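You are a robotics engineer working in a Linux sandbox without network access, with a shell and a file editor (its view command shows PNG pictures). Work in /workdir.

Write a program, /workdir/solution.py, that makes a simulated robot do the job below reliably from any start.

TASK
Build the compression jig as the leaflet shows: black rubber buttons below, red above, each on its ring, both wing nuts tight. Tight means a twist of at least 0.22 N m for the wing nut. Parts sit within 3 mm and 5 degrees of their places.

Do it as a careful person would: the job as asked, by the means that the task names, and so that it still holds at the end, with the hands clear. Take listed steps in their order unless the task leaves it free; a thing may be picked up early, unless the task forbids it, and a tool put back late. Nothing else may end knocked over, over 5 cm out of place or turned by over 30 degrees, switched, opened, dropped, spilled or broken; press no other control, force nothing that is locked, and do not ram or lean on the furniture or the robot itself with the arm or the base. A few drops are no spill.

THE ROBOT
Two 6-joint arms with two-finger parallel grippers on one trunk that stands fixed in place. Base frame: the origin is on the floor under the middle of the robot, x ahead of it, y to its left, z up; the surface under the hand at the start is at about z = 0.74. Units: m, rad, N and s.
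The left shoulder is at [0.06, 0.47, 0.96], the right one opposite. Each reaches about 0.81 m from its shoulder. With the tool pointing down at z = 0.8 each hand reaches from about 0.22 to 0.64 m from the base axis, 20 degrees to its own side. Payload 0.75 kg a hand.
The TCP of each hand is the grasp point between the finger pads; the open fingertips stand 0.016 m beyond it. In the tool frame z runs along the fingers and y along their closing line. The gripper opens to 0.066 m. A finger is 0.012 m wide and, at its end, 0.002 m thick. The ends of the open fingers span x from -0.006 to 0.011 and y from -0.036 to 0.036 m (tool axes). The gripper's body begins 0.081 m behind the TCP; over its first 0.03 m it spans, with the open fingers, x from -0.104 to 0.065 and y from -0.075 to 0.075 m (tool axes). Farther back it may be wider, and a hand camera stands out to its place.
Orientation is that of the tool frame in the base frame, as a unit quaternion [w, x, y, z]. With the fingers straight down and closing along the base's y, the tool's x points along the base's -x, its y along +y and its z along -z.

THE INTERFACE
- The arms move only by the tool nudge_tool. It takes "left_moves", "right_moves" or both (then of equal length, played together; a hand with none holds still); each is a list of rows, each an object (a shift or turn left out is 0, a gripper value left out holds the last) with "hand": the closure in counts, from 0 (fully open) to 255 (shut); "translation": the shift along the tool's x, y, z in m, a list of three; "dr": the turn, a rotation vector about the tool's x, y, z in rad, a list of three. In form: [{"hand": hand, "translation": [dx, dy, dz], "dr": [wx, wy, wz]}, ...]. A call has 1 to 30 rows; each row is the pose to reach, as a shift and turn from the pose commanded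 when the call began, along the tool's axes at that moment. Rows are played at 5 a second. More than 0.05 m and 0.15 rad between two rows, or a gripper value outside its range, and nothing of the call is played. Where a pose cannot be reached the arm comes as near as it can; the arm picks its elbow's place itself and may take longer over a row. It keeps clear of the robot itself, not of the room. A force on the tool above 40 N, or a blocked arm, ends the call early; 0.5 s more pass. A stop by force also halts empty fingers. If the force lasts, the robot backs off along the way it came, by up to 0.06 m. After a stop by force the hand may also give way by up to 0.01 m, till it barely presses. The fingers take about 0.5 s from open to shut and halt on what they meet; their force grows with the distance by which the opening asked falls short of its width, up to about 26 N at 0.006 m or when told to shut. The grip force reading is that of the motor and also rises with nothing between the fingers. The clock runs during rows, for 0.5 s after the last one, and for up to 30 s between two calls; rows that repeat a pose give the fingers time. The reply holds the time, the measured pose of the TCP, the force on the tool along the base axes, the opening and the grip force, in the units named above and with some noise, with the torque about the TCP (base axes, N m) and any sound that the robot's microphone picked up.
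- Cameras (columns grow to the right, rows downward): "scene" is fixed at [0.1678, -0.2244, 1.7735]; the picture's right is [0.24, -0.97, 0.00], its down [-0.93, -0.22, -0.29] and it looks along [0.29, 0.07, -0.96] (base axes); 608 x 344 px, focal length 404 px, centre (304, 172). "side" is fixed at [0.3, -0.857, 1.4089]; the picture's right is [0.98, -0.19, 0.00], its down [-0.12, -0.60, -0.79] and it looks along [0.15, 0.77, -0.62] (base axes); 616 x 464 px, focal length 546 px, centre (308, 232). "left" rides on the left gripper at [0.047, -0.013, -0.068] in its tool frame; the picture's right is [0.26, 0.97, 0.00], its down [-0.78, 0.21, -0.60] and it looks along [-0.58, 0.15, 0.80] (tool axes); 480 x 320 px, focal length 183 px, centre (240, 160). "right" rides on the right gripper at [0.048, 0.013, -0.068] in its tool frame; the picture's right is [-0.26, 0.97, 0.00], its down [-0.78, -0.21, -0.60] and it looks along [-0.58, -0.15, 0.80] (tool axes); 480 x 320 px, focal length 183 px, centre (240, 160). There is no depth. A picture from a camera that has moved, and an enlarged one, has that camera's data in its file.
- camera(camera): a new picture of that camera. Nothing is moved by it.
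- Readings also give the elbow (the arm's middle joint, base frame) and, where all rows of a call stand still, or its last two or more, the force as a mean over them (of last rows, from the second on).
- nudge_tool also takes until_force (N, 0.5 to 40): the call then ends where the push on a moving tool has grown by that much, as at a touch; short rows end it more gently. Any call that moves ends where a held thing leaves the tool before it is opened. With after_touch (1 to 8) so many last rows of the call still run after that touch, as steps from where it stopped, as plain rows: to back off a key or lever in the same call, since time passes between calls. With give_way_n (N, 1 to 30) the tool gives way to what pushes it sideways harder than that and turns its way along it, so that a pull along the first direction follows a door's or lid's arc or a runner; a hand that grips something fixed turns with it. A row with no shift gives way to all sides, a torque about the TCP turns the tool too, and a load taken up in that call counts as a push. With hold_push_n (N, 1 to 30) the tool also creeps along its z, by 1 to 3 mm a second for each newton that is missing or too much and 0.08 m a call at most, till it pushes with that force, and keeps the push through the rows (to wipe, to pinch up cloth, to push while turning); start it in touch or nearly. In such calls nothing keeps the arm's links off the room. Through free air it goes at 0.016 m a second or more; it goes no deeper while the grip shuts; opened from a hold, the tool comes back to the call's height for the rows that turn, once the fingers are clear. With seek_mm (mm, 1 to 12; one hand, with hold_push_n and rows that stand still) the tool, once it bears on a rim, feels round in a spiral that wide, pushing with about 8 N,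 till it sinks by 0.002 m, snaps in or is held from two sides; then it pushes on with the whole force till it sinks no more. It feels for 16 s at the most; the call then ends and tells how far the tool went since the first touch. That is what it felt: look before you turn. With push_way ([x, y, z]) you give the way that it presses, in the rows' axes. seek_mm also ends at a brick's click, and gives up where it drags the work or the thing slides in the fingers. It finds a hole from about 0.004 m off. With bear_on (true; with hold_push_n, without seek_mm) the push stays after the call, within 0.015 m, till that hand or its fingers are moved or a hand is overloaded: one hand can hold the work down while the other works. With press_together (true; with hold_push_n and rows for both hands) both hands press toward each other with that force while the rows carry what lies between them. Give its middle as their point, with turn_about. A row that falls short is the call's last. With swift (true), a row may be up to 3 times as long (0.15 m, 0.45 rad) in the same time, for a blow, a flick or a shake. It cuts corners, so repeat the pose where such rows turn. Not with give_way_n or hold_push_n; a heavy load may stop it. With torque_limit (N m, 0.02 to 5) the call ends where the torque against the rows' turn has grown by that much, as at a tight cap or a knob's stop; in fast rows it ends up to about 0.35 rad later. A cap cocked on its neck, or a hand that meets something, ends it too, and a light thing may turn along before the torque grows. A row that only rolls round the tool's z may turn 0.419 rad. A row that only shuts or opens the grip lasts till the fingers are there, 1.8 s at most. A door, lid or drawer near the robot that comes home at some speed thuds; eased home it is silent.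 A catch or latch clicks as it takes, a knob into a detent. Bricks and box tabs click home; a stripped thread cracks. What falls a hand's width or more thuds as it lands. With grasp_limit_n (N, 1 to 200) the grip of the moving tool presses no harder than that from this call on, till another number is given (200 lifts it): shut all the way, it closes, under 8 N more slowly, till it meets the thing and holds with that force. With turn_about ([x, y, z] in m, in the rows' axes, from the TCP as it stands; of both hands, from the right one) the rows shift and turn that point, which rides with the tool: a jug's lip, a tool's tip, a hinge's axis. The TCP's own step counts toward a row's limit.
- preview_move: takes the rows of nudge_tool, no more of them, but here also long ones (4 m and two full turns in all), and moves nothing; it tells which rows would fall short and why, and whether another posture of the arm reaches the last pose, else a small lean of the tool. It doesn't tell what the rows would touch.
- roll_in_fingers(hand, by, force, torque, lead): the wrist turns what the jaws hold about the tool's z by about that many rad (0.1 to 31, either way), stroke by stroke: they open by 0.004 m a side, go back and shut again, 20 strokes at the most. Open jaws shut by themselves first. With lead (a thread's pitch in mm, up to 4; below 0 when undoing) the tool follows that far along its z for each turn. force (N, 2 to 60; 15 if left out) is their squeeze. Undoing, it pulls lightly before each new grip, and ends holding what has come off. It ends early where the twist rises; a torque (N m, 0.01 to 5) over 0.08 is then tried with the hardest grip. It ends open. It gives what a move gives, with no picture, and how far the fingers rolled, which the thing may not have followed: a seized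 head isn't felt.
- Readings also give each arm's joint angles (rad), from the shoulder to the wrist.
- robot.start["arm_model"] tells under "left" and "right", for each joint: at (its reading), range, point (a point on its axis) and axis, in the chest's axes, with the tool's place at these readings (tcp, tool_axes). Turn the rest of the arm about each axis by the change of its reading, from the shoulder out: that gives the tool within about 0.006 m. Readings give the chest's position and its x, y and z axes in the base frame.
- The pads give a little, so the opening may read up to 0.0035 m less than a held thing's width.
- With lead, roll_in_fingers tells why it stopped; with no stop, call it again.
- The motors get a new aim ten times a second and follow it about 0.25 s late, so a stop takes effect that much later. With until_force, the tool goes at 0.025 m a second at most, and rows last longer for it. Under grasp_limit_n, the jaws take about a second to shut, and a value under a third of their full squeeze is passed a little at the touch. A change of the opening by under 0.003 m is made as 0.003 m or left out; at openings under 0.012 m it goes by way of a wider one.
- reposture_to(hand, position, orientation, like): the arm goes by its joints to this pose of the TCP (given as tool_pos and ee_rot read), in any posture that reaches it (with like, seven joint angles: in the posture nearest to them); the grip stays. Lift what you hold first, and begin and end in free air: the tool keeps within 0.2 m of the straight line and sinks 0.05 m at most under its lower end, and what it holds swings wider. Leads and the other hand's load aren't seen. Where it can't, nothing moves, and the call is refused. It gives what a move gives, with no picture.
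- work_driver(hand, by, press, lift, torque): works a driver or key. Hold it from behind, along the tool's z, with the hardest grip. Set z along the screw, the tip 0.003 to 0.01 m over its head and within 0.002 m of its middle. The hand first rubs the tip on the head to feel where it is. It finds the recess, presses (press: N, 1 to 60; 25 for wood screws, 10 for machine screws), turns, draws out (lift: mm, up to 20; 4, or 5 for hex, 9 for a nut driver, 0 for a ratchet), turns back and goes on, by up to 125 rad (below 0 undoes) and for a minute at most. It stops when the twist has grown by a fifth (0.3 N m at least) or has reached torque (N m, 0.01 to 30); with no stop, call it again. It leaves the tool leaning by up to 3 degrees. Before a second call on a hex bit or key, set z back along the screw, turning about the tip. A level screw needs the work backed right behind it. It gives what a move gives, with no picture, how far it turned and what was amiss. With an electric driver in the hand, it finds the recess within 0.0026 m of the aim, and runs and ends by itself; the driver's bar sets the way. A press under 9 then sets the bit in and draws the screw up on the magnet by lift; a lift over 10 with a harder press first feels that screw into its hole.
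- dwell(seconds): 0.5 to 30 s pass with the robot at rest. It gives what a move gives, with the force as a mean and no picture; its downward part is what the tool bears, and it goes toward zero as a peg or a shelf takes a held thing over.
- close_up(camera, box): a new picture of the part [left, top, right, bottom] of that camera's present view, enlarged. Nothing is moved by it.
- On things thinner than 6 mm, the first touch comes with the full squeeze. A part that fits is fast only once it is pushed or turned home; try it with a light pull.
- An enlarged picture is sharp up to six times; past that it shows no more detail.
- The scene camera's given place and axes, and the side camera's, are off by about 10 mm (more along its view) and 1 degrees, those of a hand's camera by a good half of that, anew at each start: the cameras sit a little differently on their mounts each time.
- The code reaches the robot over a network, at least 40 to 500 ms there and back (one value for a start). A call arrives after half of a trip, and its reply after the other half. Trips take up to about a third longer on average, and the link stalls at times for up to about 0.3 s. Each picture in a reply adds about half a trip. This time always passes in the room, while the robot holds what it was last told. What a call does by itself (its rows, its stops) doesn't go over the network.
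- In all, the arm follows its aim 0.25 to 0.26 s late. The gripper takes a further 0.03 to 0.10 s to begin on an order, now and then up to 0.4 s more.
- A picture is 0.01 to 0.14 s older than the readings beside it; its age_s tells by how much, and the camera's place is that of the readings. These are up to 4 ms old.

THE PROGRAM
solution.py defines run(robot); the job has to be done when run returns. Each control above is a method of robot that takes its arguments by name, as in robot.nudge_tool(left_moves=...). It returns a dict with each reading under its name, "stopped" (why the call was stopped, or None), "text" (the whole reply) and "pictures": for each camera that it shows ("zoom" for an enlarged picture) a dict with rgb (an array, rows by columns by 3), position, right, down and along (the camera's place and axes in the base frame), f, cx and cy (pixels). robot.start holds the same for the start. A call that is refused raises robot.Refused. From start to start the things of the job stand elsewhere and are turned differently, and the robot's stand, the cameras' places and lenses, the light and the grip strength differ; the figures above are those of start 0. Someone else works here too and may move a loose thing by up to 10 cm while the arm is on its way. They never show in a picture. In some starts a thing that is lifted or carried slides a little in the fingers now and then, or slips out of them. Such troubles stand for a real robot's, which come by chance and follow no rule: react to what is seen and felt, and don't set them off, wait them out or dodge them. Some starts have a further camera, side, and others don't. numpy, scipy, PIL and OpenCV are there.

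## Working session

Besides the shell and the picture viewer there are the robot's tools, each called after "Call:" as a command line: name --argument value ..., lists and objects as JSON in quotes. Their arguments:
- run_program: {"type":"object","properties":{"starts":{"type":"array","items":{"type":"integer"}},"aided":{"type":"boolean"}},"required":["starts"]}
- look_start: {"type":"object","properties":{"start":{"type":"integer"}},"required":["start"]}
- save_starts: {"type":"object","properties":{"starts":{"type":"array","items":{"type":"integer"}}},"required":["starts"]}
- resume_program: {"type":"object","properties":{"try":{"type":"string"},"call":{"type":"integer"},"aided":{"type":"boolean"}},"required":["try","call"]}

Start 0 reads:
time: 0.0
left_tool_pos: [0.3294, 0.1291, 0.9975]
left_ee_rot: [-0.006, 0.002, 1.0, 0.008]
left_wrist_force: [1.1, 0.1, -0.6]
left_wrist_torque: [0.0, 0.03, 0.0]
left_grip_width: 0.066
left_finger_force: 0.1
left_joint angles: [0.902, 0.283, 0.0, 1.403, 0.002, 1.477, 0.897]
left_elbow: [0.147, 0.36, 1.2317]
right_tool_pos: [0.3853, -0.1575, 0.9634]
right_ee_rot: [-0.009, -0.003, 1.0, -0.007]
right_wrist_force: [-0.6, 0.8, -1.1]
right_wrist_torque: [-0.01, -0.03, 0.02]
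right_grip_width: 0.066
right_finger_force: 0.0
right_joint angles: [0.764, 0.36, 0.0, 1.403, 0.002, 1.403, 0.757]
right_elbow: [0.1762, -0.3578, 1.2201]
chest position: [-0.0001, 0.0, 0.9597]
chest axes: [[1.0, 0.0, 0.0], [0.0, 1.0, 0.0], [0.0, 0.0, 1.0]]
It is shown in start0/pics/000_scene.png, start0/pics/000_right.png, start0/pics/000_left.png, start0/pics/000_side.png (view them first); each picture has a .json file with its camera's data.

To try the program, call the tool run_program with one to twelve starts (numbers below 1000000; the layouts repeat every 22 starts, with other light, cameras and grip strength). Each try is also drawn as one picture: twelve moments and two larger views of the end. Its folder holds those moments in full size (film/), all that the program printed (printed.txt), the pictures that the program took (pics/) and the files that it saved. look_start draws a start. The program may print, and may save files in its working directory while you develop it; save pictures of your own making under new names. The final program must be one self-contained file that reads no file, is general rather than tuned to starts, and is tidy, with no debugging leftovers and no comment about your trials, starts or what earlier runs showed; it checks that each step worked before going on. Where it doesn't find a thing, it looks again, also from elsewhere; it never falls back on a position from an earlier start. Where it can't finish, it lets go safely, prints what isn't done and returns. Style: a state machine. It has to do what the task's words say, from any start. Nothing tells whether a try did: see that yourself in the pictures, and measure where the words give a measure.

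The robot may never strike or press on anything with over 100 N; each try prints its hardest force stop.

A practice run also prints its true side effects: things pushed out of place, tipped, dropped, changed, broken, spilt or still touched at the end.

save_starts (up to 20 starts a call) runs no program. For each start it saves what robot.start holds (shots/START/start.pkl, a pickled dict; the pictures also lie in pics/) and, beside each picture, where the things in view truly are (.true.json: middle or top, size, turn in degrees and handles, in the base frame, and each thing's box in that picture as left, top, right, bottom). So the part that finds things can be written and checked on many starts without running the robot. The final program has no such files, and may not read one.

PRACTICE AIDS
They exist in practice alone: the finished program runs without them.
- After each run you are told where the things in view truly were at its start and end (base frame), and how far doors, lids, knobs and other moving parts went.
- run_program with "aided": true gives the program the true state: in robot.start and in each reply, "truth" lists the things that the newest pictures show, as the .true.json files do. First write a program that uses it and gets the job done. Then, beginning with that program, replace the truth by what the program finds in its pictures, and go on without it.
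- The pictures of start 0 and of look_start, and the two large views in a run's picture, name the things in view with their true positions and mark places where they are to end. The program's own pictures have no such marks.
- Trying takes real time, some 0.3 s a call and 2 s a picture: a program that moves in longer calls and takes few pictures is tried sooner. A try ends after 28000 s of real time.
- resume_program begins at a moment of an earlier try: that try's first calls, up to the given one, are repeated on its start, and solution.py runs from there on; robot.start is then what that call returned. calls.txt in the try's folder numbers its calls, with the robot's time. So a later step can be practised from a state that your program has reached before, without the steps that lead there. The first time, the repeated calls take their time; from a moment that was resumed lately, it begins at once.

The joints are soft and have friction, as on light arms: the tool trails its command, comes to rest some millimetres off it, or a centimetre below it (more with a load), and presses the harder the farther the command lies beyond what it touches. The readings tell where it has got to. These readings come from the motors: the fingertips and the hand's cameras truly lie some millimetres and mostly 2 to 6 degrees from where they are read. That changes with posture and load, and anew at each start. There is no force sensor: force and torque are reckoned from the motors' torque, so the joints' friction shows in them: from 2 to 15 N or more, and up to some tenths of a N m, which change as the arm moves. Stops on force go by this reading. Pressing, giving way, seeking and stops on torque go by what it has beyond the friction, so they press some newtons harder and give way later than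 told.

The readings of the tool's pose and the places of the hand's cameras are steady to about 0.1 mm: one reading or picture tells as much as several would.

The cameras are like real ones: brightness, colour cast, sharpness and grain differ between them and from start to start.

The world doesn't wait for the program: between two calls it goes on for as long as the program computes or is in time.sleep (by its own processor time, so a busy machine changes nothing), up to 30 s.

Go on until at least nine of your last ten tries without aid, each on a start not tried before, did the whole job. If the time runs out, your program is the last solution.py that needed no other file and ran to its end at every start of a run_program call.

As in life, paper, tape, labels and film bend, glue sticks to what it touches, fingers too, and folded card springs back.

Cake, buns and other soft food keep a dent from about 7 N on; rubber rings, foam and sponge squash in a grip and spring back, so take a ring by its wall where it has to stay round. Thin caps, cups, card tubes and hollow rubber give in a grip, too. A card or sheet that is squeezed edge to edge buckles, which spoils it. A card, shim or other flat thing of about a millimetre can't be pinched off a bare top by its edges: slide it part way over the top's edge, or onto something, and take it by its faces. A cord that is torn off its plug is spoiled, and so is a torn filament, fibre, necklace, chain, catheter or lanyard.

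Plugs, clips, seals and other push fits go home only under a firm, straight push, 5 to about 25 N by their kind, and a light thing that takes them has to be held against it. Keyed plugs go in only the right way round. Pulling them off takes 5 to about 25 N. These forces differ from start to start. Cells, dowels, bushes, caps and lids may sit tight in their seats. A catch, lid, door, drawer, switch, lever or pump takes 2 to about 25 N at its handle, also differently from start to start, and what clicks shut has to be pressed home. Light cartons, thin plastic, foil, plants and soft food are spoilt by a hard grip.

```bash
cd /workdir; ls -laR . | head -60; cat start0/pics/*.json; nproc; python3 -V
```

```text
.:
total 16
drwxr-xr-x  4 agent agent 4096 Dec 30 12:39 .
drwxr-xr-x 22 root  root  4096 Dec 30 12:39 ..
drwxr-xr-x  2 agent agent 4096 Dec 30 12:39 pics
drwxr-xr-x  3 agent agent 4096 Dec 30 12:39 start0

./pics:
total 8
drwxr-xr-x 2 agent agent 4096 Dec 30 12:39 .
drwxr-xr-x 4 agent agent 4096 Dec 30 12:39 ..

./start0:
total 12
drwxr-xr-x 3 agent agent 4096 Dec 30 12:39 .
drwxr-xr-x 4 agent agent 4096 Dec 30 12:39 ..
drwxr-xr-x 2 agent agent 4096 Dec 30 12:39 pics

./start0/pics:
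total 1360
drwxr-xr-x 2 agent agent   4096 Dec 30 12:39 .
drwxr-xr-x 3 agent agent   4096 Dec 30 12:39 ..
-rw-r--r-- 1 agent agent    197 Jan  1  1970 000_left.json
-rw-r--r-- 1 agent agent 243150 Jan  1  1970 000_left.png
-rw-r--r-- 1 agent agent    201 Jan  1  1970 000_right.json
-rw-r--r-- 1 agent agent 254120 Jan  1  1970 000_right.png
-rw-r--r-- 1 agent agent    197 Jan  1  1970 000_scene.json
-rw-r--r-- 1 agent agent 358604 Jan  1  1970 000_scene.png
-rw-r--r-- 1 agent agent    193 Jan  1  1970 000_side.json
-rw-r--r-- 1 agent agent 500521 Jan  1  1970 000_side.png
{"position": [0.283, 0.1156, 1.0665], "right": [-0.2528, 0.9674, 0.0173], "down": [0.7836, 0.1942, 0.5901], "along": [0.5675, 0.1627, -0.8072], "f": 183.0, "cx": 240.0, "cy": 160.0, "age_s": 0.021}{"position": [0.3387, -0.1454, 1.0312], "right": [0.2511, 0.9677, -0.0189], "down": [0.7863, -0.1925, 0.5872], "along": [0.5646, -0.1623, -0.8093], "f": 183.0, "cx": 240.0, "cy": 160.0, "age_s": 0.037}{"position": [0.1678, -0.2244, 1.7735], "right": [0.2352, -0.9719, 0.0], "down": [-0.9292, -0.2249, -0.2933], "along": [0.2851, 0.069, -0.956], "f": 404.0, "cx": 304.0, "cy": 172.0, "age_s": 0.054}{"position": [0.3, -0.857, 1.4089], "right": [0.982, -0.1891, 0.0], "down": [-0.1165, -0.6047, -0.7879], "along": [0.149, 0.7736, -0.6159], "f": 545.7, "cx": 308.0, "cy": 232.0, "age_s": 0.108}2
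Python 3.13.15
```

View /workdir/start0/pics/000_scene.png

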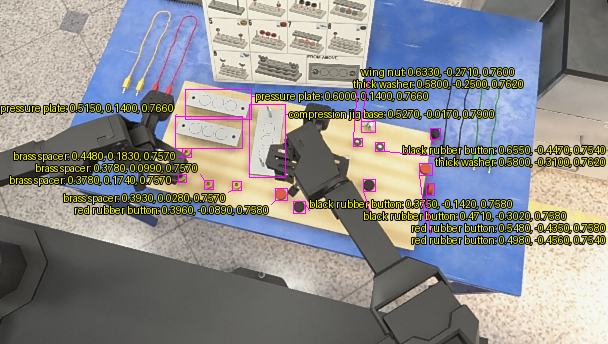

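View /workdir/start0/pics/000_right.png

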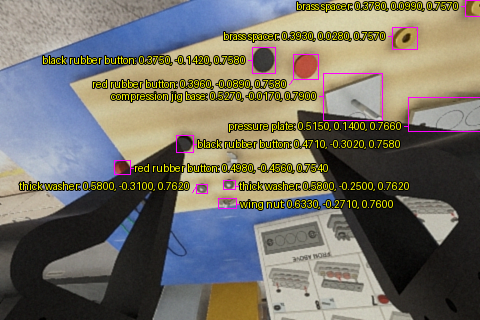

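View /workdir/start0/pics/000_left.png

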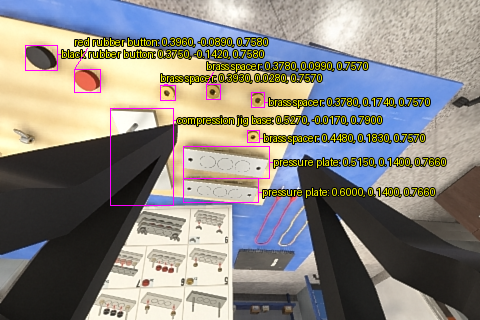

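View /workdir/start0/pics/000_side.png

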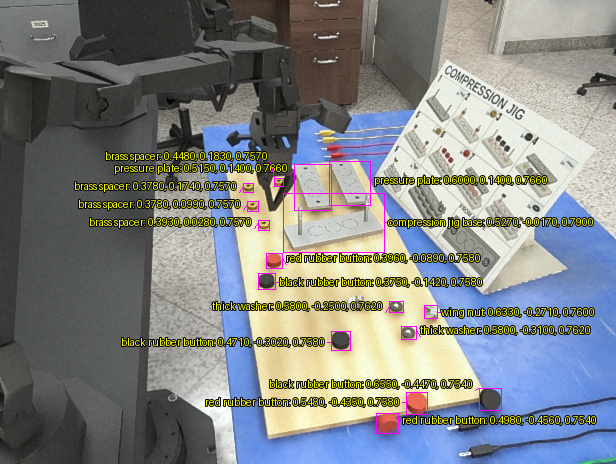

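Call:
save_starts --starts '[0,1,2,3,4,5,6,7,8,9,10,11,12,13,14,15,16,17,18,19]'

```text
shots/0: start.pkl, pics/000_scene.true.json, pics/000_right.true.json, pics/000_left.true.json, pics/000_side.true.json
shots/1: start.pkl, pics/000_scene.true.json, pics/000_right.true.json, pics/000_left.true.json, pics/000_side.true.json
shots/2: start.pkl, pics/000_scene.true.json, pics/000_right.true.json, pics/000_left.true.json, pics/000_side.true.json
shots/3: start.pkl, pics/000_scene.true.json, pics/000_right.true.json, pics/000_left.true.json, pics/000_side.true.json
shots/4: start.pkl, pics/000_scene.true.json, pics/000_right.true.json, pics/000_left.true.json, pics/000_side.true.json
shots/5: start.pkl, pics/000_scene.true.json, pics/000_right.true.json, pics/000_left.true.json, pics/000_side.true.json
shots/6: start.pkl, pics/000_scene.true.json, pics/000_right.true.json, pics/000_left.true.json, pics/000_side.true.json
shots/7: start.pkl, pics/000_scene.true.json, pics/000_right.true.json, pics/000_left.true.json, pics/000_side.true.json
shots/8: start.pkl, pics/000_scene.true.json, pics/000_right.true.json, pics/000_left.true.json, pics/000_side.true.json
shots/9: start.pkl, pics/000_scene.true.json, pics/000_right.true.json, pics/000_left.true.json, pics/000_side.true.json
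shots/10: start.pkl, pics/000_scene.true.json, pics/000_right.true.json, pics/000_left.true.json, pics/000_side.true.json
shots/11: start.pkl, pics/000_scene.true.json, pics/000_right.true.json, pics/000_left.true.json, pics/000_side.true.json
shots/12: start.pkl, pics/000_scene.true.json, pics/000_right.true.json, pics/000_left.true.json, pics/000_side.true.json
shots/13: start.pkl, pics/000_scene.true.json, pics/000_right.true.json, pics/000_left.true.json, pics/000_side.true.json
shots/14: start.pkl, pics/000_scene.true.json, pics/000_right.true.json, pics/000_left.true.json, pics/000_side.true.json
shots/15: start.pkl, pics/000_scene.true.json, pics/000_right.true.json, pics/000_left.true.json, pics/000_side.true.json
shots/16: start.pkl, pics/000_scene.true.json, pics/000_right.true.json, pics/000_left.true.json, pics/000_side.true.json
shots/17: start.pkl, pics/000_scene.true.json, pics/000_right.true.json, pics/000_left.true.json, pics/000_side.true.json
shots/18: start.pkl, pics/000_scene.true.json, pics/000_right.true.json, pics/000_left.true.json, pics/000_side.true.json
shots/19: start.pkl, pics/000_scene.true.json, pics/000_right.true.json, pics/000_left.true.json, pics/000_side.true.json
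```

```bash
cd /workdir; cat > solution.py <<'E'
from PIL import Image
def run(robot):
    print(robot.start.keys())
    print(robot.start['text'])
    print(robot.start['arm_model'])
    print(robot.start.get('truth'))
    r=robot.close_up(camera='scene',box=[200,0,375,95])
    print(r['text'])
    r=robot.close_up(camera='side',box=[370,50,616,300])
    r=robot.close_up(camera='side',box=[420,80,520,160])
    r=robot.close_up(camera='side',box=[270,150,390,260])
    r=robot.close_up(camera='side',box=[340,280,450,360])
    r=robot.close_up(camera='side',box=[230,160,310,240])
    r=robot.close_up(camera='scene',box=[165,80,300,200])
    r=robot.close_up(camera='left',box=[80,200,240,320])
    print({k:v for k,v in r['pictures']['zoom'].items() if k!='rgb'}, r['pictures']['zoom']['rgb'].shape)
E
```

```text
(no output)
```

Call:
run_program --starts '[0]' --aided true

```text
start 0: the program ran to its end; ended at 1 s after 8 calls; force stops 0; side effects: none; picture: runs/002_start0/film.png
truly, at the start (base frame, m): compression jig base middle [0.527, -0.017, 0.79], turned 8.0 degrees; brass spacer middle [0.393, 0.028, 0.757], turned -55.0 degrees; brass spacer middle [0.378, 0.099, 0.757], turned 107.0 degrees; black rubber button middle [0.375, -0.142, 0.758], turned 116.0 degrees; black rubber button middle [0.471, -0.302, 0.758], turned 59.0 degrees; black rubber button middle [0.655, -0.447, 0.754], turned 48.0 degrees; pressure plate middle [0.515, 0.14, 0.766], turned -90.0 degrees; brass spacer middle [0.378, 0.174, 0.757], turned -151.0 degrees; brass spacer middle [0.448, 0.183, 0.757], turned -54.0 degrees; red rubber button middle [0.396, -0.089, 0.758], turned 52.0 degrees; red rubber button middle [0.548, -0.435, 0.758], turned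 -60.0 degrees; red rubber button middle [0.498, -0.456, 0.754], turned -180.0 degrees; pressure plate middle [0.6, 0.14, 0.766], turned -90.0 degrees; thick washer middle [0.58, -0.25, 0.762], turned -90.0 degrees; thick washer middle [0.58, -0.31, 0.762], turned -90.0 degrees; wing nut middle [0.633, -0.271, 0.76], turned -115.0 degrees
truly, at the end (base frame, m): compression jig base middle [0.527, -0.017, 0.79], turned 8.0 degrees; brass spacer middle [0.393, 0.028, 0.757], turned -55.0 degrees; brass spacer middle [0.378, 0.099, 0.757], turned 107.0 degrees; black rubber button middle [0.375, -0.142, 0.758], turned 116.0 degrees; black rubber button middle [0.471, -0.302, 0.758], turned 59.0 degrees; black rubber button middle [0.655, -0.447, 0.754], turned 48.0 degrees; pressure plate middle [0.515, 0.14, 0.766], turned -90.0 degrees; brass spacer middle [0.378, 0.174, 0.757], turned -151.0 degrees; brass spacer middle [0.448, 0.183, 0.757], turned -54.0 degrees; red rubber button middle [0.396, -0.089, 0.758], turned 52.0 degrees; red rubber button middle [0.548, -0.435, 0.758], turned -60.0 degrees; red rubber button middle [0.498, -0.456, 0.754], turned -180.0 degrees; pressure plate middle [0.6, 0.14, 0.766], turned -90.0 degrees; thick washer middle [0.58, -0.25, 0.762], turned -90.0 degrees; thick washer middle [0.58, -0.31, 0.762], turned -90.0 degrees; wing nut middle [0.633, -0.271, 0.76], turned -115.0 degrees
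]}, {'name': 'brass spacer', 'centre': [0.393, 0.028, 0.757], 'size': [0.022, 0.022, 0.009], 'yaw': -55.0, 'tilt': 0, 'foot_top_z': [0.752, 0.761]}, {'name': 'brass spacer', 'centre': [0.378, 0.099, 0.757], 'size': [0.022, 0.022, 0.009], 'yaw': 107.0, 'tilt': 0, 'foot_top_z': [0.752, 0.761]}, {'name': 'black rubber button', 'centre': [0.375, -0.142, 0.758], 'size': [0.029, 0.029, 0.012], 'yaw': 116.0, 'tilt': 0, 'foot_top_z': [0.752, 0.764]}, {'name': 'black rubber button', 'centre': [0.471, -0.302, 0.758], 'size': [0.029, 0.029, 0.012], 'yaw': 59.0, 'tilt': 0, 'foot_top_z': [0.752, 0.764]}, {'name': 'black rubber button', 'centre': [0.655, -0.447, 0.754], 'size': [0.029, 0.029, 0.012], 'yaw': 48.0, 'tilt': 45, 'foot_top_z': [0.736, 0.773]}, {'name': 'pressure plate', 'centre': [0.515, 0.14, 0.766], 'size': [0.17, 0.05, 0.008], 'yaw': -90.0, 'tilt': 0, 'foot_top_z': [0.762, 0.77]}, {'name': 'brass spacer', 'centre': [0.378, 0.174, 0.757], 'size': [0.022, 0.022, 0.009], 'yaw': -151.0, 'tilt': 0, 'foot_top_z': [0.752, 0.761]}, {'name': 'brass spacer', 'centre': [0.448, 0.183, 0.757], 'size': [0.022, 0.022, 0.009], 'yaw': -54.0, 'tilt': 0, 'foot_top_z': [0.752, 0.761]}, {'name': 'red rubber button', 'centre': [0.396, -0.089, 0.758], 'size': [0.029, 0.029, 0.012], 'yaw': 52.0, 'tilt': 0, 'foot_top_z': [0.752, 0.764]}, {'name': 'red rubber button', 'centre': [0.548, -0.435, 0.758], 'size': [0.029, 0.029, 0.012], 'yaw': -60.0, 'tilt': 0, 'foot_top_z': [0.752, 0.764]}, {'name': 'red rubber button', 'centre': [0.498, -0.456, 0.754], 'size': [0.029, 0.029, 0.012], 'yaw': -180.0, 'tilt': 90, 'foot_top_z': [0.737, 0.771]}, {'name': 'pressure plate', 'centre': [0.6, 0.14, 0.766], 'size': [0.17, 0.05, 0.008], 'yaw': -90.0, 'tilt': 0, 'foot_top_z': [0.762, 0.77]}, {'name': 'thick washer',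 'centre': [0.58, -0.25, 0.762], 'size': [0.023, 0.023, 0.004], 'yaw': -90.0, 'tilt': 0, 'foot_top_z': [0.76, 0.764]}, {'name': 'thick washer', 'centre': [0.58, -0.31, 0.762], 'size': [0.023, 0.023, 0.004], 'yaw': -90.0, 'tilt': 0, 'foot_top_z': [0.76, 0.764]}, {'name': 'wing nut', 'centre': [0.633, -0.271, 0.76], 'size': [0.04, 0.016, 0.02], 'yaw': -115.0, 'tilt': 90, 'foot_top_z': [0.746, 0.773]}]
3.47 times; it has an f, cx and cy of its own
{'position': array([0.2827, 0.116 , 1.0667]), 'right': array([-0.2526,  0.9674,  0.0207]), 'down': array([0.7851, 0.1924, 0.5887]), 'along': array([ 0.5655,  0.1649, -0.8081]), 'f': 488.0, 'cx': 453.3, 'cy': -106.7, 'age_s': 0.032} (320, 480, 3)
```

```bash
cd /workdir; ls -R runs | head -50; cat runs/002_start0/printed.txt | cut -c1-3000; cat runs/002_start0/calls.txt; ls shots/0/pics; cat shots/0/pics/000_scene.true.json
```

```text
runs:
002_start0

runs/002_start0:
calls.txt
film
film.png
pics
printed.txt
solution.py

runs/002_start0/film:
00_0s.png
01_0s.png
02_0s.png
03_0s.png
04_0s.png
05_0s.png
06_1s.png
07_1s.png
08_1s.png
09_1s.png
10_1s.png
11_1s.png

runs/002_start0/pics:
000_left.json
000_left.png
000_right.json
000_right.png
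000_scene.json
000_scene.png
000_side.json
000_side.png
001_zoom.json
001_zoom.png
002_zoom.json
002_zoom.png
003_zoom.json
003_zoom.png
004_zoom.json
004_zoom.png
005_zoom.json
005_zoom.png
006_zoom.json
006_zoom.png
007_zoom.json
007_zoom.png
008_zoom.json
008_zoom.png
dict_keys(['stopped', 'text', 'time', 'left_tool_pos', 'left_ee_rot', 'left_wrist_force', 'left_wrist_torque', 'left_grip_width', 'left_finger_force', 'left_joint angles', 'left_elbow', 'right_tool_pos', 'right_ee_rot', 'right_wrist_force', 'right_wrist_torque', 'right_grip_width', 'right_finger_force', 'right_joint angles', 'right_elbow', 'chest position', 'chest axes', 'truth', 'pictures', 'arm_model'])
time: 0.0
left_tool_pos: [0.3294, 0.1291, 0.9975]
left_ee_rot: [-0.006, 0.002, 1.0, 0.008]
left_wrist_force: [1.1, 0.1, -0.6]
left_wrist_torque: [0.0, 0.03, 0.0]
left_grip_width: 0.066
left_finger_force: 0.1
left_joint angles: [0.902, 0.283, 0.0, 1.403, 0.002, 1.477, 0.897]
left_elbow: [0.147, 0.36, 1.2317]
right_tool_pos: [0.3853, -0.1575, 0.9634]
right_ee_rot: [-0.009, -0.003, 1.0, -0.007]
right_wrist_force: [-0.6, 0.8, -1.1]
right_wrist_torque: [-0.01, -0.03, 0.02]
right_grip_width: 0.066
right_finger_force: 0.0
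right_joint angles: [0.764, 0.36, 0.0, 1.403, 0.002, 1.403, 0.757]
right_elbow: [0.1762, -0.3578, 1.2201]
chest position: [-0.0001, 0.0, 0.9597]
chest axes: [[1.0, 0.0, 0.0], [0.0, 1.0, 0.0], [0.0, 0.0, 1.0]]
{'left': {'at': [0.90164, 0.28257, 0.0, 1.40342, 0.00087, 1.47672, 0.89797], 'range': [[-3.05433, 3.05433], [-1.81514, 1.22173], [0.0, 0.0], [0.03491, 3.10669], [-3.05433, 3.05433], [-1.8326, 2.19911], [-3.05433, 3.05433]], 'point': [[0.06, 0.47, -0.048], [0.06, 0.47, 0.0], [0.06, 0.47, 0.0], [0.1473, 0.3595, 0.2715], [0.2706, 0.2037, 0.2485], [0.3322, 0.1258, 0.2371], [0.3308, 0.1274, 0.1323]], 'axis': [[0.0, 0.0, -1.0], [0.7844, 0.6203, 0.0], [0.0, 0.0, 0.0], [0.7844, 0.6203, 0.0], [-0.6162, 0.7792, 0.1148], [0.7843, 0.6203, -0.0009], [0.0137, -0.0159, 0.9998]], 'slides': [False, False, False, False, False, False, False], 'tcp': [0.3295, 0.129, 0.0374], 'tool_axes': [[-0.9999, 0.0028, 0.013], [0.003, 0.9999, 0.0159], [-0.0129, 0.0159, -0.9998]]}, 'right': {'at': [0.76498, 0.35901, 0.0, 1.40272, 0.00192, 1.40237, 0.75835], 'range': [[-3.05433, 3.05433], [-1.81514, 1.22173], [0.0, 0.0], [0.03491, 3.10669], [-3.05433, 3.05433], [-1.8326, 2.19911], [-3.05433, 3.05433]], 'point': [[0.06, -0.47, -0.0481], [0.06, -0.47, 0.0], [0.06, -0.47, 0.0], [0.1763, -0.3584, 0.2599], [0.3179, -0.2224, 0.222], [0.3888, -0.1544, 0.203], [0.3869, -0.1559, 0.0982]], 'axis': [[0.0, 0.0, 1.0], [-0.6925, 0.7215, 0.0], [0.0, 0.0, 0.0], [-0.6925, 0.7215, 0.0], [0.7083, 0.6799, -0.1899], [-0.6922, 0.7217, 0.0019], [-0.0177, -0.0143, -0.9997]], 'slides': [False, False, False, False, False, False, False], 'tcp': [0.3853, -0.1573, 0.0033], 'tool_axes': [[-0.9998, -0.0054, 0.017], [-0.0056, 0.9999, -0.0142], [-0.017, -0.0143, -0.9998]]}}
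[{'name': 'compression jig base', 'centre': [0.527, -0.017, 0.79], 'size': [0.19, 0.07, 0.077], 'yaw': 8.0, 'tilt': 0, 'foot_top_z': [0.752, 0.829]}, {'name': 'brass spacer', 'centre': [0.393, 0.028, 0.757], 'size': [0.022, 0.022, 0.009], 'yaw': -55.0, 'tilt': 0, 'foot_top_z': [0.752, 0.761]}, {'name': 'brass spacer', 'centre': [0.378, 0.099, 0.757], 'size': [0.022, 0.022, 0.009], 'yaw': 107.0, 'tilt': 0, 'foot_top_z': [0.752, 0.761]}, {'name': 'black rubber button', 'centre': [0.375, -0.142, 0.758], 'size': [0.029, 0.029, 0.012], 'yaw': 116.0, 'tilt': 0, 'foot_top_z': [0.752, 0.764]}, {'name': 'black rubber button', 'centre': [0.471, -0.302, 0.758], 'size': [0.029, 0.029, 0.012], 'yaw': 59.0, 'tilt': 0, 'foot_top_z': [0.752, 0.764]}, {'name': 'black rubber button', 'centre': [0.655, -0.447, 0.754], 'size': [0.029, 0.029, 0.012], 'yaw': 48.0, 'tilt': 45, 'foot_top_z': [0.736, 0.773]}, {'name': 'pressure plate', 'centre': [0.515, 0.14, 0.766], 'size': [0.17, 0.05, 0.008], 'yaw': -90.0, 'tilt': 0, 'foot_top_z': [0.762, 0.77]}, {'name': 'brass spacer', 'centre': [0.378, 0.174, 0.757], 'size': [0.022, 0.022, 0.009], 'yaw': -151.0, 'tilt': 0, 'foot_top_z': [0.752, 0.761]}, {'name': 'brass spacer', 'centre': [0.448, 0.183, 0.757], 'size': [0.022, 0.022, 0.009], 'yaw': -54.0, 'tilt': 0, 'foot_top_z': [0.752, 0.761]}, {'name': 'red rubber button', 'centre': [0.396, -0.089, 0.758], 'size': [0.029, 0.029, 0.012], 'yaw': 52.0, 'tilt': 0, 'foot_top_z': [0.752, 0.764]}, {'name': 'red rubber button', 'centre': [0.548, -0.435, 0.758], 'size': [0.029, 0.029, 0.012], 'yaw': -60.0, 'tilt': 0, 'foot_top_z': [0.752, 0.764]}, {'name': 'red rubber button', 'centre': [0.498, -0.456, 0.754], 'size': [0.029, 0.029, 0.012], 'yaw': -180.0, 'tilt': 90, 'foot_top_z': [0.737, 0.771]}, {'name': 'pressure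 plate', 'centre': [0.6, 0.14, 0.766], 'size': [0.17, 0.05, 0.008], 'yaw': -90.0, 'tilt': 0, 'foot_top_z': [0.762, 0.77]}, {'name': 'thick washer', 'centre': [0.58, -0.25, 0.762], 'size': [0.023, 0.023, 0.004], 'yaw': -90.0, 'tilt': 0, 'foot_top_z': [0.76, 0.764]}, {'name': 'thick washer', 'centre': [0.58, -0.31, 0.762], 'size': [0.023, 0.023, 0.004], 'yaw': -90.0, 'tilt': 0, 'foot_top_z': [0.76, 0.764]}, {'name': 'wing nut', 'centre': [0.633, -0.271, 0.76], 'size': [0.04, 0.016, 0.02], 'yaw': -115.0, 'tilt': 90, 'foot_top_z': [0.746, 0.773]}]
3.47 times; it has an f, cx and cy of its own
{'position': array([0.2827, 0.116 , 1.0667]), 'right': array([-0.2526,  0.9674,  0.0207]), 'down': array([0.7851, 0.1924, 0.5887]), 'along': array([ 0.5655,  0.1649, -0.8081]), 'f': 488.0, 'cx': 453.3, 'cy': -106.7, 'age_s': 0.032} (320, 480, 3)
1 0.1 s close_up
2 0.3 s close_up
3 0.4 s close_up
4 0.6 s close_up
5 0.8 s close_up
6 0.9 s close_up
7 1.1 s close_up
8 1.2 s close_up
000_left.json
000_left.png
000_left.true.json
000_right.json
000_right.png
000_right.true.json
000_scene.json
000_scene.png
000_scene.true.json
000_side.json
000_side.png
000_side.true.json
{"time_s": 0.0, "things": [{"name": "compression jig base", "centre": [0.527, -0.017, 0.79], "size": [0.19, 0.07, 0.077], "yaw": 8.0, "tilt": 0, "foot_top_z": [0.752, 0.829], "box": [249, 104, 285, 177]}, {"name": "brass spacer", "centre": [0.393, 0.028, 0.757], "size": [0.022, 0.022, 0.009], "yaw": -55.0, "tilt": 0, "foot_top_z": [0.752, 0.761], "box": [232, 181, 241, 190]}, {"name": "brass spacer", "centre": [0.378, 0.099, 0.757], "size": [0.022, 0.022, 0.009], "yaw": 107.0, "tilt": 0, "foot_top_z": [0.752, 0.761], "box": [204, 180, 213, 189]}, {"name": "black rubber button", "centre": [0.375, -0.142, 0.758], "size": [0.029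, 0.029, 0.012], "yaw": 116.0, "tilt": 0, "foot_top_z": [0.752, 0.764], "box": [293, 201, 305, 213]}, {"name": "black rubber button", "centre": [0.471, -0.302, 0.758], "size": [0.029, 0.029, 0.012], "yaw": 59.0, "tilt": 0, "foot_top_z": [0.752, 0.764], "box": [363, 179, 375, 191]}, {"name": "black rubber button", "centre": [0.655, -0.447, 0.754], "size": [0.029, 0.029, 0.012], "yaw": 48.0, "tilt": 45, "foot_top_z": [0.736, 0.773], "box": [430, 128, 440, 139]}, {"name": "pressure plate", "centre": [0.515, 0.14, 0.766], "size": [0.17, 0.05, 0.008], "yaw": -90.0, "tilt": 0, "foot_top_z": [0.762, 0.77], "box": [175, 116, 242, 148]}, {"name": "brass spacer", "centre": [0.378, 0.174, 0.757], "size": [0.022, 0.022, 0.009], "yaw": -151.0, "tilt": 0, "foot_top_z": [0.752, 0.761], "box": [178, 174, 186, 182]}, {"name": "brass spacer", "centre": [0.448, 0.183, 0.757], "size": [0.022, 0.022, 0.009], "yaw": -54.0, "tilt": 0, "foot_top_z": [0.752, 0.761], "box": [182, 148, 191, 157]}, {"name": "red rubber button", "centre": [0.396, -0.089, 0.758], "size": [0.029, 0.029, 0.012], "yaw": 52.0, "tilt": 0, "foot_top_z": [0.752, 0.764], "box": [275, 188, 287, 200]}, {"name": "red rubber button", "centre": [0.548, -0.435, 0.758], "size": [0.029, 0.029, 0.012], "yaw": -60.0, "tilt": 0, "foot_top_z": [0.752, 0.764], "box": [419, 163, 432, 175]}, {"name": "red rubber button", "centre": [0.498, -0.456, 0.754], "size": [0.029, 0.029, 0.012], "yaw": -180.0, "tilt": 90, "foot_top_z": [0.737, 0.771], "box": [426, 183, 434, 195]}, {"name": "pressure plate", "centre": [0.6, 0.14, 0.766], "size": [0.17, 0.05, 0.008], "yaw": -90.0, "tilt": 0, "foot_top_z": [0.762, 0.77], "box": [185, 89, 251, 119]}, {"name": "thick washer", "centre": [0.58, -0.25, 0.762], "size": [0.023, 0.023, 0.004], "yaw": -90.0, "tilt":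 0, "foot_top_z": [0.76, 0.764], "box": [353, 138, 362, 146]}, {"name": "thick washer", "centre": [0.58, -0.31, 0.762], "size": [0.023, 0.023, 0.004], "yaw": -90.0, "tilt": 0, "foot_top_z": [0.76, 0.764], "box": [375, 142, 384, 151]}, {"name": "wing nut", "centre": [0.633, -0.271, 0.76], "size": [0.04, 0.016, 0.02], "yaw": -115.0, "tilt": 90, "foot_top_z": [0.746, 0.773], "box": [361, 121, 375, 132]}]}
```

View /workdir/runs/002_start0/pics/001_zoom.png

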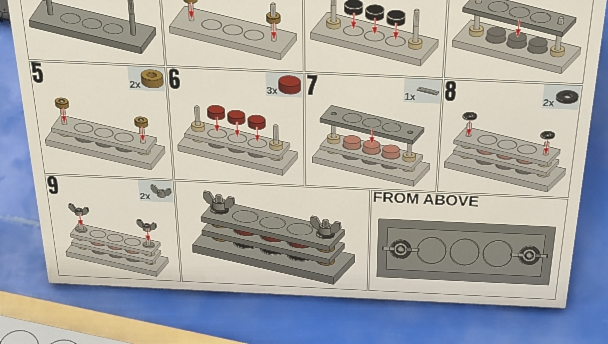

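View /workdir/runs/002_start0/pics/002_zoom.png

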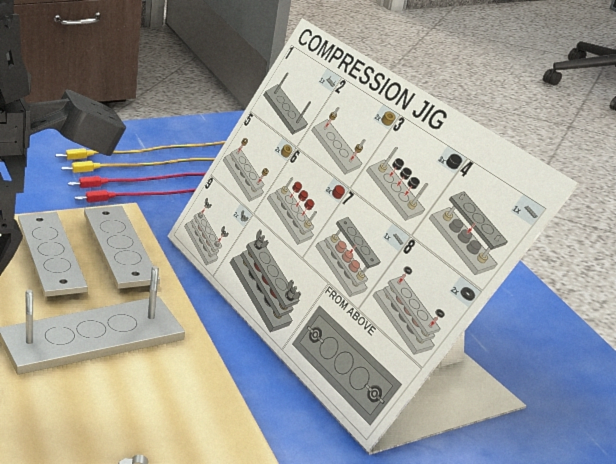

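View /workdir/runs/002_start0/pics/004_zoom.png

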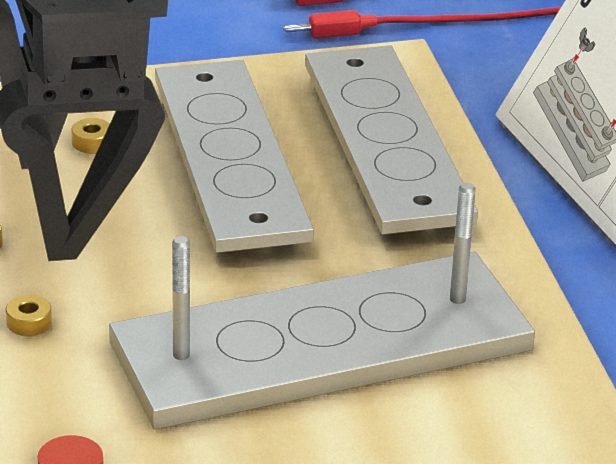

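View /workdir/runs/002_start0/pics/005_zoom.png

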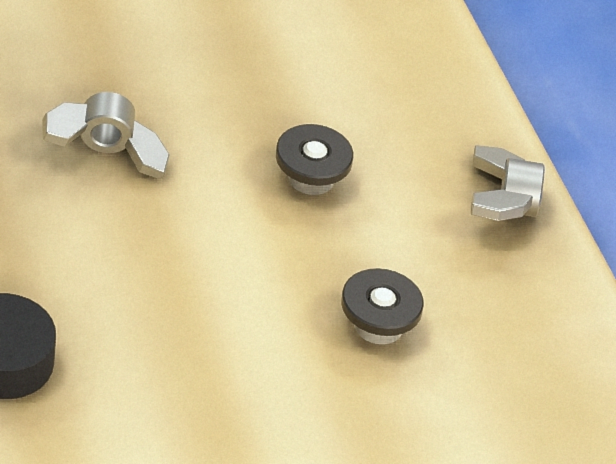

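View /workdir/runs/002_start0/pics/007_zoom.png

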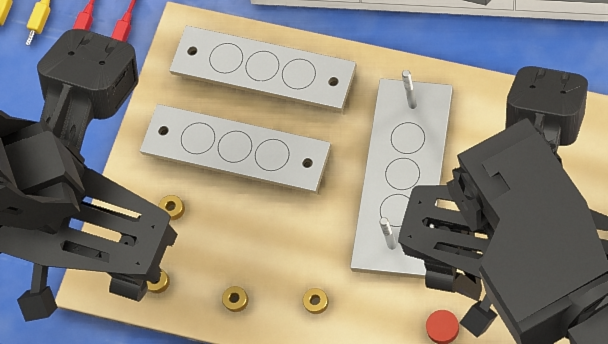

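View /workdir/runs/002_start0/film.png

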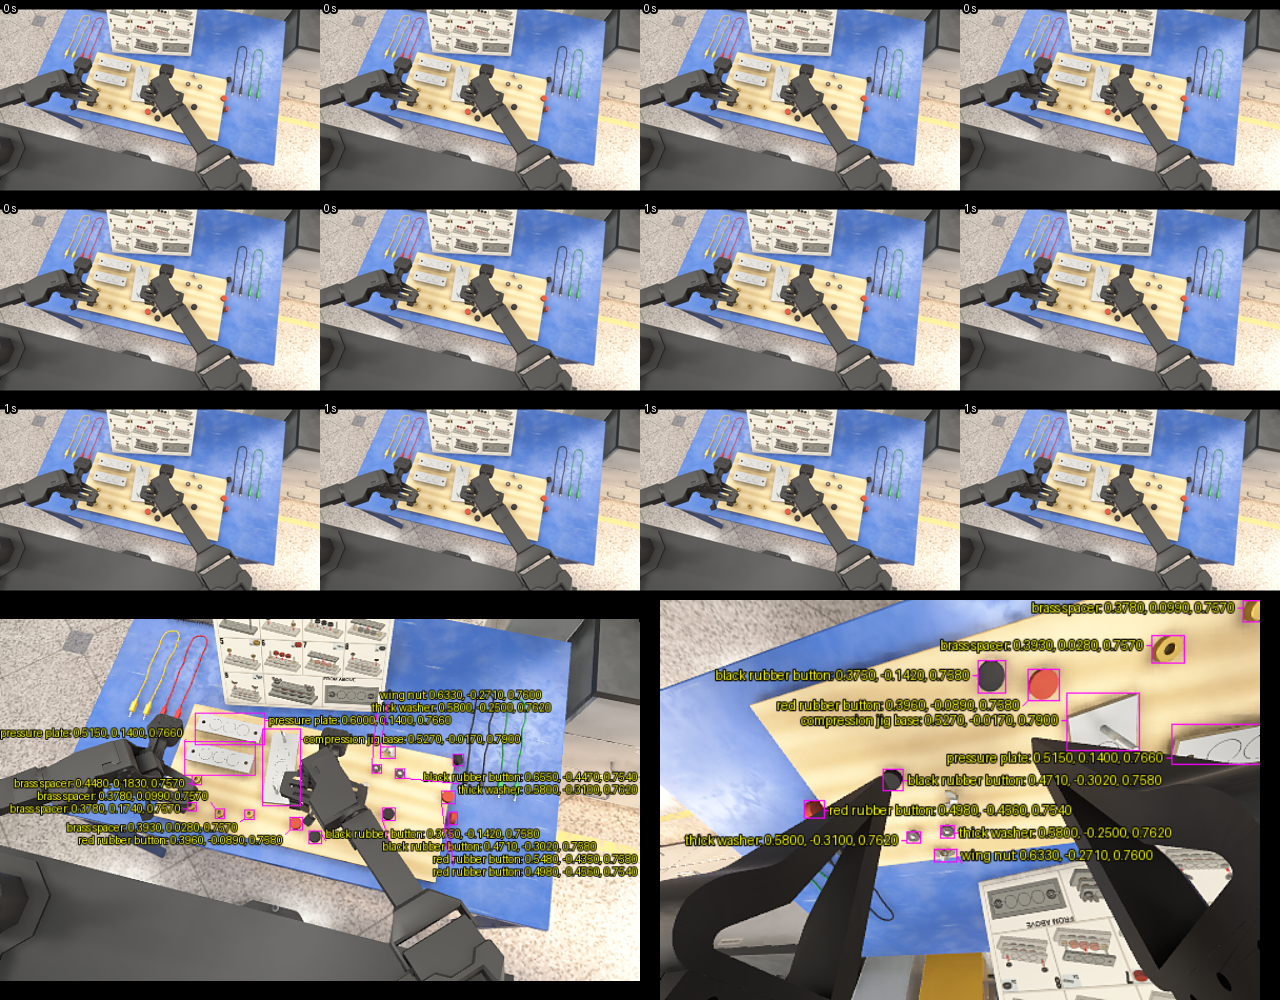

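```bash
cd /workdir; cat > tool_starts.py <<'E'
import json,glob,pickle
import numpy as np
from PIL import Image
for s in range(20):
    seen={}
    for f in glob.glob(f'shots/{s}/pics/*.true.json'):
        for t in json.load(open(f))['things']:
            seen[(t['name'],tuple(t['centre']))]=t
    st=pickle.load(open(f'shots/{s}/start.pkl','rb'))
    print('START',s,list(st['pictures']),len(seen),st['left_tool_pos'],st['right_tool_pos'],st['chest position'], st['arm_model']['left']['point'][1], st['pictures']['scene']['position'],st['pictures']['scene']['f'], st['pictures']['left']['f'])
    for k in sorted(seen):
        t=seen[k]
        print('   ',t['name'][:14].ljust(14),t['centre'],t['yaw'],t['tilt'],t['size'] if s<3 or 'base' in t['name'] else '', t['foot_top_z'] if t['tilt'] else '')
E
python3 tool_starts.py | head -150
```

```text
START 0 ['scene', 'right', 'left', 'side'] 16 [0.3294, 0.1291, 0.9975] [0.3853, -0.1575, 0.9634] [-0.0001, 0.0, 0.9597] [0.06, 0.47, 0.0] [ 0.1678 -0.2244  1.7735] 404.0 183.0
    black rubber b [0.375, -0.142, 0.758] 116.0 0 [0.029, 0.029, 0.012] 
    black rubber b [0.471, -0.302, 0.758] 59.0 0 [0.029, 0.029, 0.012] 
    black rubber b [0.655, -0.447, 0.754] 48.0 45 [0.029, 0.029, 0.012] [0.736, 0.773]
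    brass spacer   [0.378, 0.099, 0.757] 107.0 0 [0.022, 0.022, 0.009] 
    brass spacer   [0.378, 0.174, 0.757] -151.0 0 [0.022, 0.022, 0.009] 
    brass spacer   [0.393, 0.028, 0.757] -55.0 0 [0.022, 0.022, 0.009] 
    brass spacer   [0.448, 0.183, 0.757] -54.0 0 [0.022, 0.022, 0.009] 
    compression ji [0.527, -0.017, 0.79] 8.0 0 [0.19, 0.07, 0.077] 
    pressure plate [0.515, 0.14, 0.766] -90.0 0 [0.17, 0.05, 0.008] 
    pressure plate [0.6, 0.14, 0.766] -90.0 0 [0.17, 0.05, 0.008] 
    red rubber but [0.396, -0.089, 0.758] 52.0 0 [0.029, 0.029, 0.012] 
    red rubber but [0.498, -0.456, 0.754] -180.0 90 [0.029, 0.029, 0.012] [0.737, 0.771]
    red rubber but [0.548, -0.435, 0.758] -60.0 0 [0.029, 0.029, 0.012] 
    thick washer   [0.58, -0.31, 0.762] -90.0 0 [0.023, 0.023, 0.004] 
    thick washer   [0.58, -0.25, 0.762] -90.0 0 [0.023, 0.023, 0.004] 
    wing nut       [0.633, -0.271, 0.76] -115.0 90 [0.04, 0.016, 0.02] [0.746, 0.773]
START 1 ['scene', 'right', 'left', 'side'] 16 [0.3328, 0.1208, 1.0197] [0.308, -0.1733, 1.078] [0.0, 0.0, 0.9599] [0.06, 0.47, 0.0] [ 0.6224 -0.0978  1.7547] 397.3 183.0
    black rubber b [0.365, -0.215, 0.758] -131.0 0 [0.029, 0.029, 0.012] 
    black rubber b [0.428, -0.447, 0.754] -48.0 42 [0.029, 0.029, 0.012] [0.736, 0.772]
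    black rubber b [0.445, -0.137, 0.758] 55.0 0 [0.029, 0.029, 0.012] 
    brass spacer   [0.398, 0.225, 0.757] 171.0 0 [0.022, 0.022, 0.009] 
    brass spacer   [0.412, 0.159, 0.757] -52.0 0 [0.022, 0.022, 0.009] 
    brass spacer   [0.429, 0.096, 0.757] -104.0 0 [0.022, 0.022, 0.009] 
    brass spacer   [0.601, 0.024, 0.757] 104.0 0 [0.022, 0.022, 0.009] 
    compression ji [0.515, -0.09, 0.79] -90.0 0 [0.19, 0.07, 0.077] 
    pressure plate [0.515, 0.14, 0.766] -90.0 0 [0.17, 0.05, 0.008] 
    pressure plate [0.6, 0.14, 0.766] -90.0 0 [0.17, 0.05, 0.008] 
    red rubber but [0.345, -0.353, 0.758] 97.0 0 [0.029, 0.029, 0.012] 
    red rubber but [0.477, -0.234, 0.758] 25.0 0 [0.029, 0.029, 0.012] 
    red rubber but [0.625, -0.383, 0.758] -93.0 0 [0.029, 0.029, 0.012] 
    thick washer   [0.58, -0.31, 0.762] -90.0 0 [0.023, 0.023, 0.004] 
    thick washer   [0.58, -0.25, 0.762] -90.0 0 [0.023, 0.023, 0.004] 
    wing nut       [0.624, -0.23, 0.76] -80.0 90 [0.04, 0.016, 0.02] [0.752, 0.768]
START 2 ['scene', 'right', 'left', 'side'] 16 [0.3341, 0.1154, 0.9842] [0.357, -0.218, 1.0285] [-0.0001, -0.0002, 0.9599] [0.06, 0.47, 0.0] [0.2823 0.1361 1.7461] 384.2 183.0
    black rubber b [0.423, -0.064, 0.758] -176.0 0 [0.029, 0.029, 0.012] 
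    black rubber b [0.617, -0.449, 0.753] -88.0 36 [0.029, 0.029, 0.012] [0.74, 0.767]
    black rubber b [0.665, -0.419, 0.753] 6.0 32 [0.029, 0.029, 0.012] [0.739, 0.766]
    brass spacer   [0.373, 0.206, 0.757] 5.0 0 [0.022, 0.022, 0.009] 
    brass spacer   [0.391, 0.114, 0.757] -131.0 0 [0.022, 0.022, 0.009] 
    brass spacer   [0.413, 0.226, 0.757] 21.0 0 [0.022, 0.022, 0.009] 
    brass spacer   [0.666, -0.115, 0.745] -5.0 0 [0.022, 0.022, 0.009] 
    compression ji [0.536, -0.12, 0.79] 87.0 0 [0.19, 0.07, 0.077] 
    pressure plate [0.515, 0.14, 0.766] -90.0 0 [0.17, 0.05, 0.008] 
    pressure plate [0.6, 0.14, 0.766] -90.0 0 [0.17, 0.05, 0.008] 
    red rubber but [0.36, -0.096, 0.758] -107.0 0 [0.029, 0.029, 0.012] 
    red rubber but [0.398, -0.196, 0.758] 115.0 0 [0.029, 0.029, 0.012] 
    red rubber but [0.415, 0.024, 0.758] 77.0 0 [0.029, 0.029, 0.012] 
    thick washer   [0.58, -0.31, 0.762] -90.0 0 [0.023, 0.023, 0.004] 
    thick washer   [0.58, -0.25, 0.762] -90.0 0 [0.023, 0.023, 0.004] 
    wing nut       [0.608, -0.355, 0.76] -76.0 90 [0.04, 0.016, 0.02] [0.752, 0.768]
START 3 ['scene', 'right', 'left', 'side'] 16 [0.3538, 0.2237, 1.0551] [0.341, -0.0881, 0.9919] [0.0001, -0.0, 0.9602] [0.06, 0.47, 0.0] [ 0.2259 -0.1141  1.7536] 414.9 183.0
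    black rubber b [0.366, -0.335, 0.758] 83.0 0  
    black rubber b [0.375, -0.207, 0.758] 44.0 0  
    black rubber b [0.4, -0.025, 0.758] -113.0 0  
    brass spacer   [0.39, 0.275, 0.757] -132.0 0  
    brass spacer   [0.395, 0.212, 0.757] -15.0 0  
    brass spacer   [0.448, 0.293, 0.757] -133.0 0  
    brass spacer   [0.677, 0.29, 0.745] -150.0 180  [0.74, 0.749]
    compression ji [0.499, 0.078, 0.79] 4.0 0 [0.19, 0.07, 0.077] 
    pressure plate [0.515, 0.24, 0.766] -90.0 0  
    pressure plate [0.6, 0.24, 0.766] -90.0 0  
    red rubber but [0.507, -0.15, 0.758] -90.0 0  
    red rubber but [0.524, -0.042, 0.758] 136.0 0  
    red rubber but [0.64, -0.312, 0.758] 81.0 0  
    thick washer   [0.58, -0.21, 0.762] -90.0 0  
    thick washer   [0.58, -0.15, 0.762] -90.0 0  
    wing nut       [0.523, -0.209, 0.76] 119.0 90  [0.752, 0.768]
START 4 ['scene', 'right', 'left', 'side'] 16 [0.3012, 0.1867, 1.092] [0.3243, -0.1386, 0.9894] [-0.0001, 0.0001, 0.9602] [0.06, 0.47, 0.0] [0.3291 0.2241 1.7322] 401.1 183.0
    black rubber b [0.429, 0.035, 0.758] -85.0 0  
    black rubber b [0.475, -0.339, 0.758] 12.0 0  
    black rubber b [0.634, -0.196, 0.758] -130.0 0  
    brass spacer   [0.364, 0.124, 0.757] -93.0 0  
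    brass spacer   [0.397, 0.24, 0.757] -95.0 0  
    brass spacer   [0.45, 0.211, 0.757] 71.0 0  
    brass spacer   [0.451, 0.346, 0.757] -24.0 0  
    compression ji [0.558, -0.015, 0.79] -174.0 0 [0.19, 0.07, 0.077] 
    pressure plate [0.515, 0.24, 0.766] -90.0 0  
    pressure plate [0.6, 0.24, 0.766] -90.0 0  
    red rubber but [0.359, -0.066, 0.758] -179.0 0  
    red rubber but [0.392, -0.125, 0.758] 24.0 0  
    red rubber but [0.552, -0.302, 0.758] -90.0 0  
    thick washer   [0.58, -0.21, 0.762] -90.0 0  
    thick washer   [0.58, -0.15, 0.762] -90.0 0  
    wing nut       [0.534, -0.172, 0.76] -44.0 90  [0.752, 0.768]
START 5 ['scene', 'right', 'left', 'side'] 16 [0.3869, 0.1556, 0.9632] [0.3173, -0.1555, 1.0657] [0.0001, 0.0, 0.9599] [0.06, 0.47, 0.0] [ 0.1107 -0.3667  2.0628] 472.6 183.0
    black rubber b [0.356, -0.243, 0.758] -164.0 0  
    black rubber b [0.479, -0.179, 0.758] -113.0 0  
    black rubber b [0.624, -0.068, 0.758] -144.0 0  
    brass spacer   [0.343, 0.097, 0.757] -71.0 0  
    brass spacer   [0.391, 0.243, 0.757] 17.0 0  
    brass spacer   [0.432, 0.251, 0.757] -111.0 0  
    brass spacer   [0.436, 0.108, 0.757] -23.0 0  
    compression ji [0.453, -0.033, 0.79] 1.0 0 [0.19, 0.07, 0.077] 
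    pressure plate [0.515, 0.14, 0.766] -90.0 0  
    pressure plate [0.6, 0.14, 0.766] -90.0 0  
    red rubber but [0.368, -0.376, 0.758] 100.0 0  
    red rubber but [0.382, -0.17, 0.758] -105.0 0  
    red rubber but [0.548, -0.449, 0.753] -72.0 37  [0.738, 0.769]
    thick washer   [0.58, -0.31, 0.762] -90.0 0  
    thick washer   [0.58, -0.25, 0.762] -90.0 0  
    wing nut       [0.515, -0.114, 0.76] 82.0 90  [0.752, 0.768]
START 6 ['scene', 'right', 'left', 'side'] 16 [0.3401, 0.0937, 0.9877] [0.4118, -0.2724, 0.9939] [0.0001, -0.0, 0.9598] [0.06, 0.47, 0.0] [0.3072 0.1341 1.7491] 438.0 183.0
    black rubber b [0.442, -0.179, 0.758] 140.0 0  
    black rubber b [0.501, -0.429, 0.758] -26.0 0  
    black rubber b [0.552, -0.425, 0.758] -107.0 0  
    brass spacer   [0.354, -0.071, 0.757] 162.0 0  
    brass spacer   [0.363, 0.111, 0.757] -30.0 0  
    brass spacer   [0.364, 0.211, 0.757] 5.0 0  
    brass spacer   [0.562, 0.252, 0.757] 94.0 0  
    compression ji [0.515, -0.09, 0.79] -90.0 0 [0.19, 0.07, 0.077] 
    pressure plate [0.515, 0.14, 0.766] -90.0 0  
    pressure plate [0.6, 0.14, 0.766] -90.0 0  
    red rubber but [0.439, -0.425, 0.758] -106.0 0  
    red rubber but [0.511, -0.219, 0.758] 75.0 0  
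    red rubber but [0.646, -0.447, 0.754] -146.0 45  [0.735, 0.773]
    thick washer   [0.58, -0.31, 0.762] -90.0 0  
    thick washer   [0.58, -0.25, 0.762] -90.0 0  
    wing nut       [0.342, -0.245, 0.76] 67.0 90  [0.752, 0.768]
START 7 ['scene', 'right', 'left', 'side'] 16 [0.371, 0.1918, 1.001] [0.3281, -0.1287, 0.987] [0.0001, -0.0, 0.9601] [0.06, 0.47, 0.0] [ 0.2513 -0.131   1.7329] 393.1 183.0
    black rubber b [0.388, -0.343, 0.758] 29.0 0  
    black rubber b [0.413, -0.061, 0.758] 50.0 0  
    black rubber b [0.524, -0.104, 0.758] 37.0 0  
    brass spacer   [0.351, 0.166, 0.757] 110.0 0  
    brass spacer   [0.4, 0.241, 0.757] 63.0 0  
    brass spacer   [0.405, 0.144, 0.757] 3.0 0  
    brass spacer   [0.537, -0.17, 0.757] -170.0 0  
    compression ji [0.567, 0.02, 0.79] 11.0 0 [0.19, 0.07, 0.077] 
    pressure plate [0.515, 0.19, 0.766] -90.0 0  
    pressure plate [0.6, 0.19, 0.766] -90.0 0  
    red rubber but [0.357, -0.243, 0.758] -101.0 0  
    red rubber but [0.41, 0.002, 0.758] -60.0 0  
    red rubber but [0.661, -0.11, 0.754] -65.0 46  [0.735, 0.773]
    thick washer   [0.58, -0.26, 0.762] -90.0 0  
    thick washer   [0.58, -0.2, 0.762] -90.0 0  
    wing nut       [0.618, -0.342, 0.76] 118.0 90  [0.746, 0.773]
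START 8 ['scene', 'right', 'left', 'side'] 16 [0.3479, 0.0558, 0.962] [0.297, -0.1927, 1.0892] [-0.0, 0.0001, 0.9599] [0.06, 0.47, 0.0] [ 0.2733 -0.0389  1.7534] 380.5 183.0
    black rubber b [0.445, -0.448, 0.754] 172.0 40  [0.738, 0.769]
    black rubber b [0.446, -0.221, 0.758] -139.0 0  
    black rubber b [0.662, -0.159, 0.754] 13.0 45  [0.738, 0.77]
    brass spacer   [0.353, 0.151, 0.757] 8.0 0  
    brass spacer   [0.357, 0.076, 0.757] 52.0 0  
    brass spacer   [0.388, 0.243, 0.757] -10.0 0  
    brass spacer   [0.444, 0.239, 0.757] 42.0 0  
    compression ji [0.36, -0.242, 0.79] 100.0 0 [0.19, 0.07, 0.077] 
    pressure plate [0.515, 0.14, 0.766] -90.0 0  
    pressure plate [0.6, 0.14, 0.766] -90.0 0  
    red rubber but [0.394, -0.085, 0.758] -34.0 0  
    red rubber but [0.409, -0.376, 0.758] 36.0 0  
    red rubber but [0.539, -0.087, 0.758] 93.0 0  
```

```bash
cd /workdir; python3 - <<'E'
import pickle
from PIL import Image
import numpy as np
for k in range(2):
    W=Image.new('RGB',(608*3,344*4))
    for i in range(10):
        s=k*10+i
        st=pickle.load(open(f'shots/{s}/start.pkl','rb'))
        W.paste(Image.fromarray(st['pictures']['scene']['rgb']),((i%3)*608,(i//3)*344))
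    W.save(f'pics/mont{k}.png')
E
```

```text
(no output)
```

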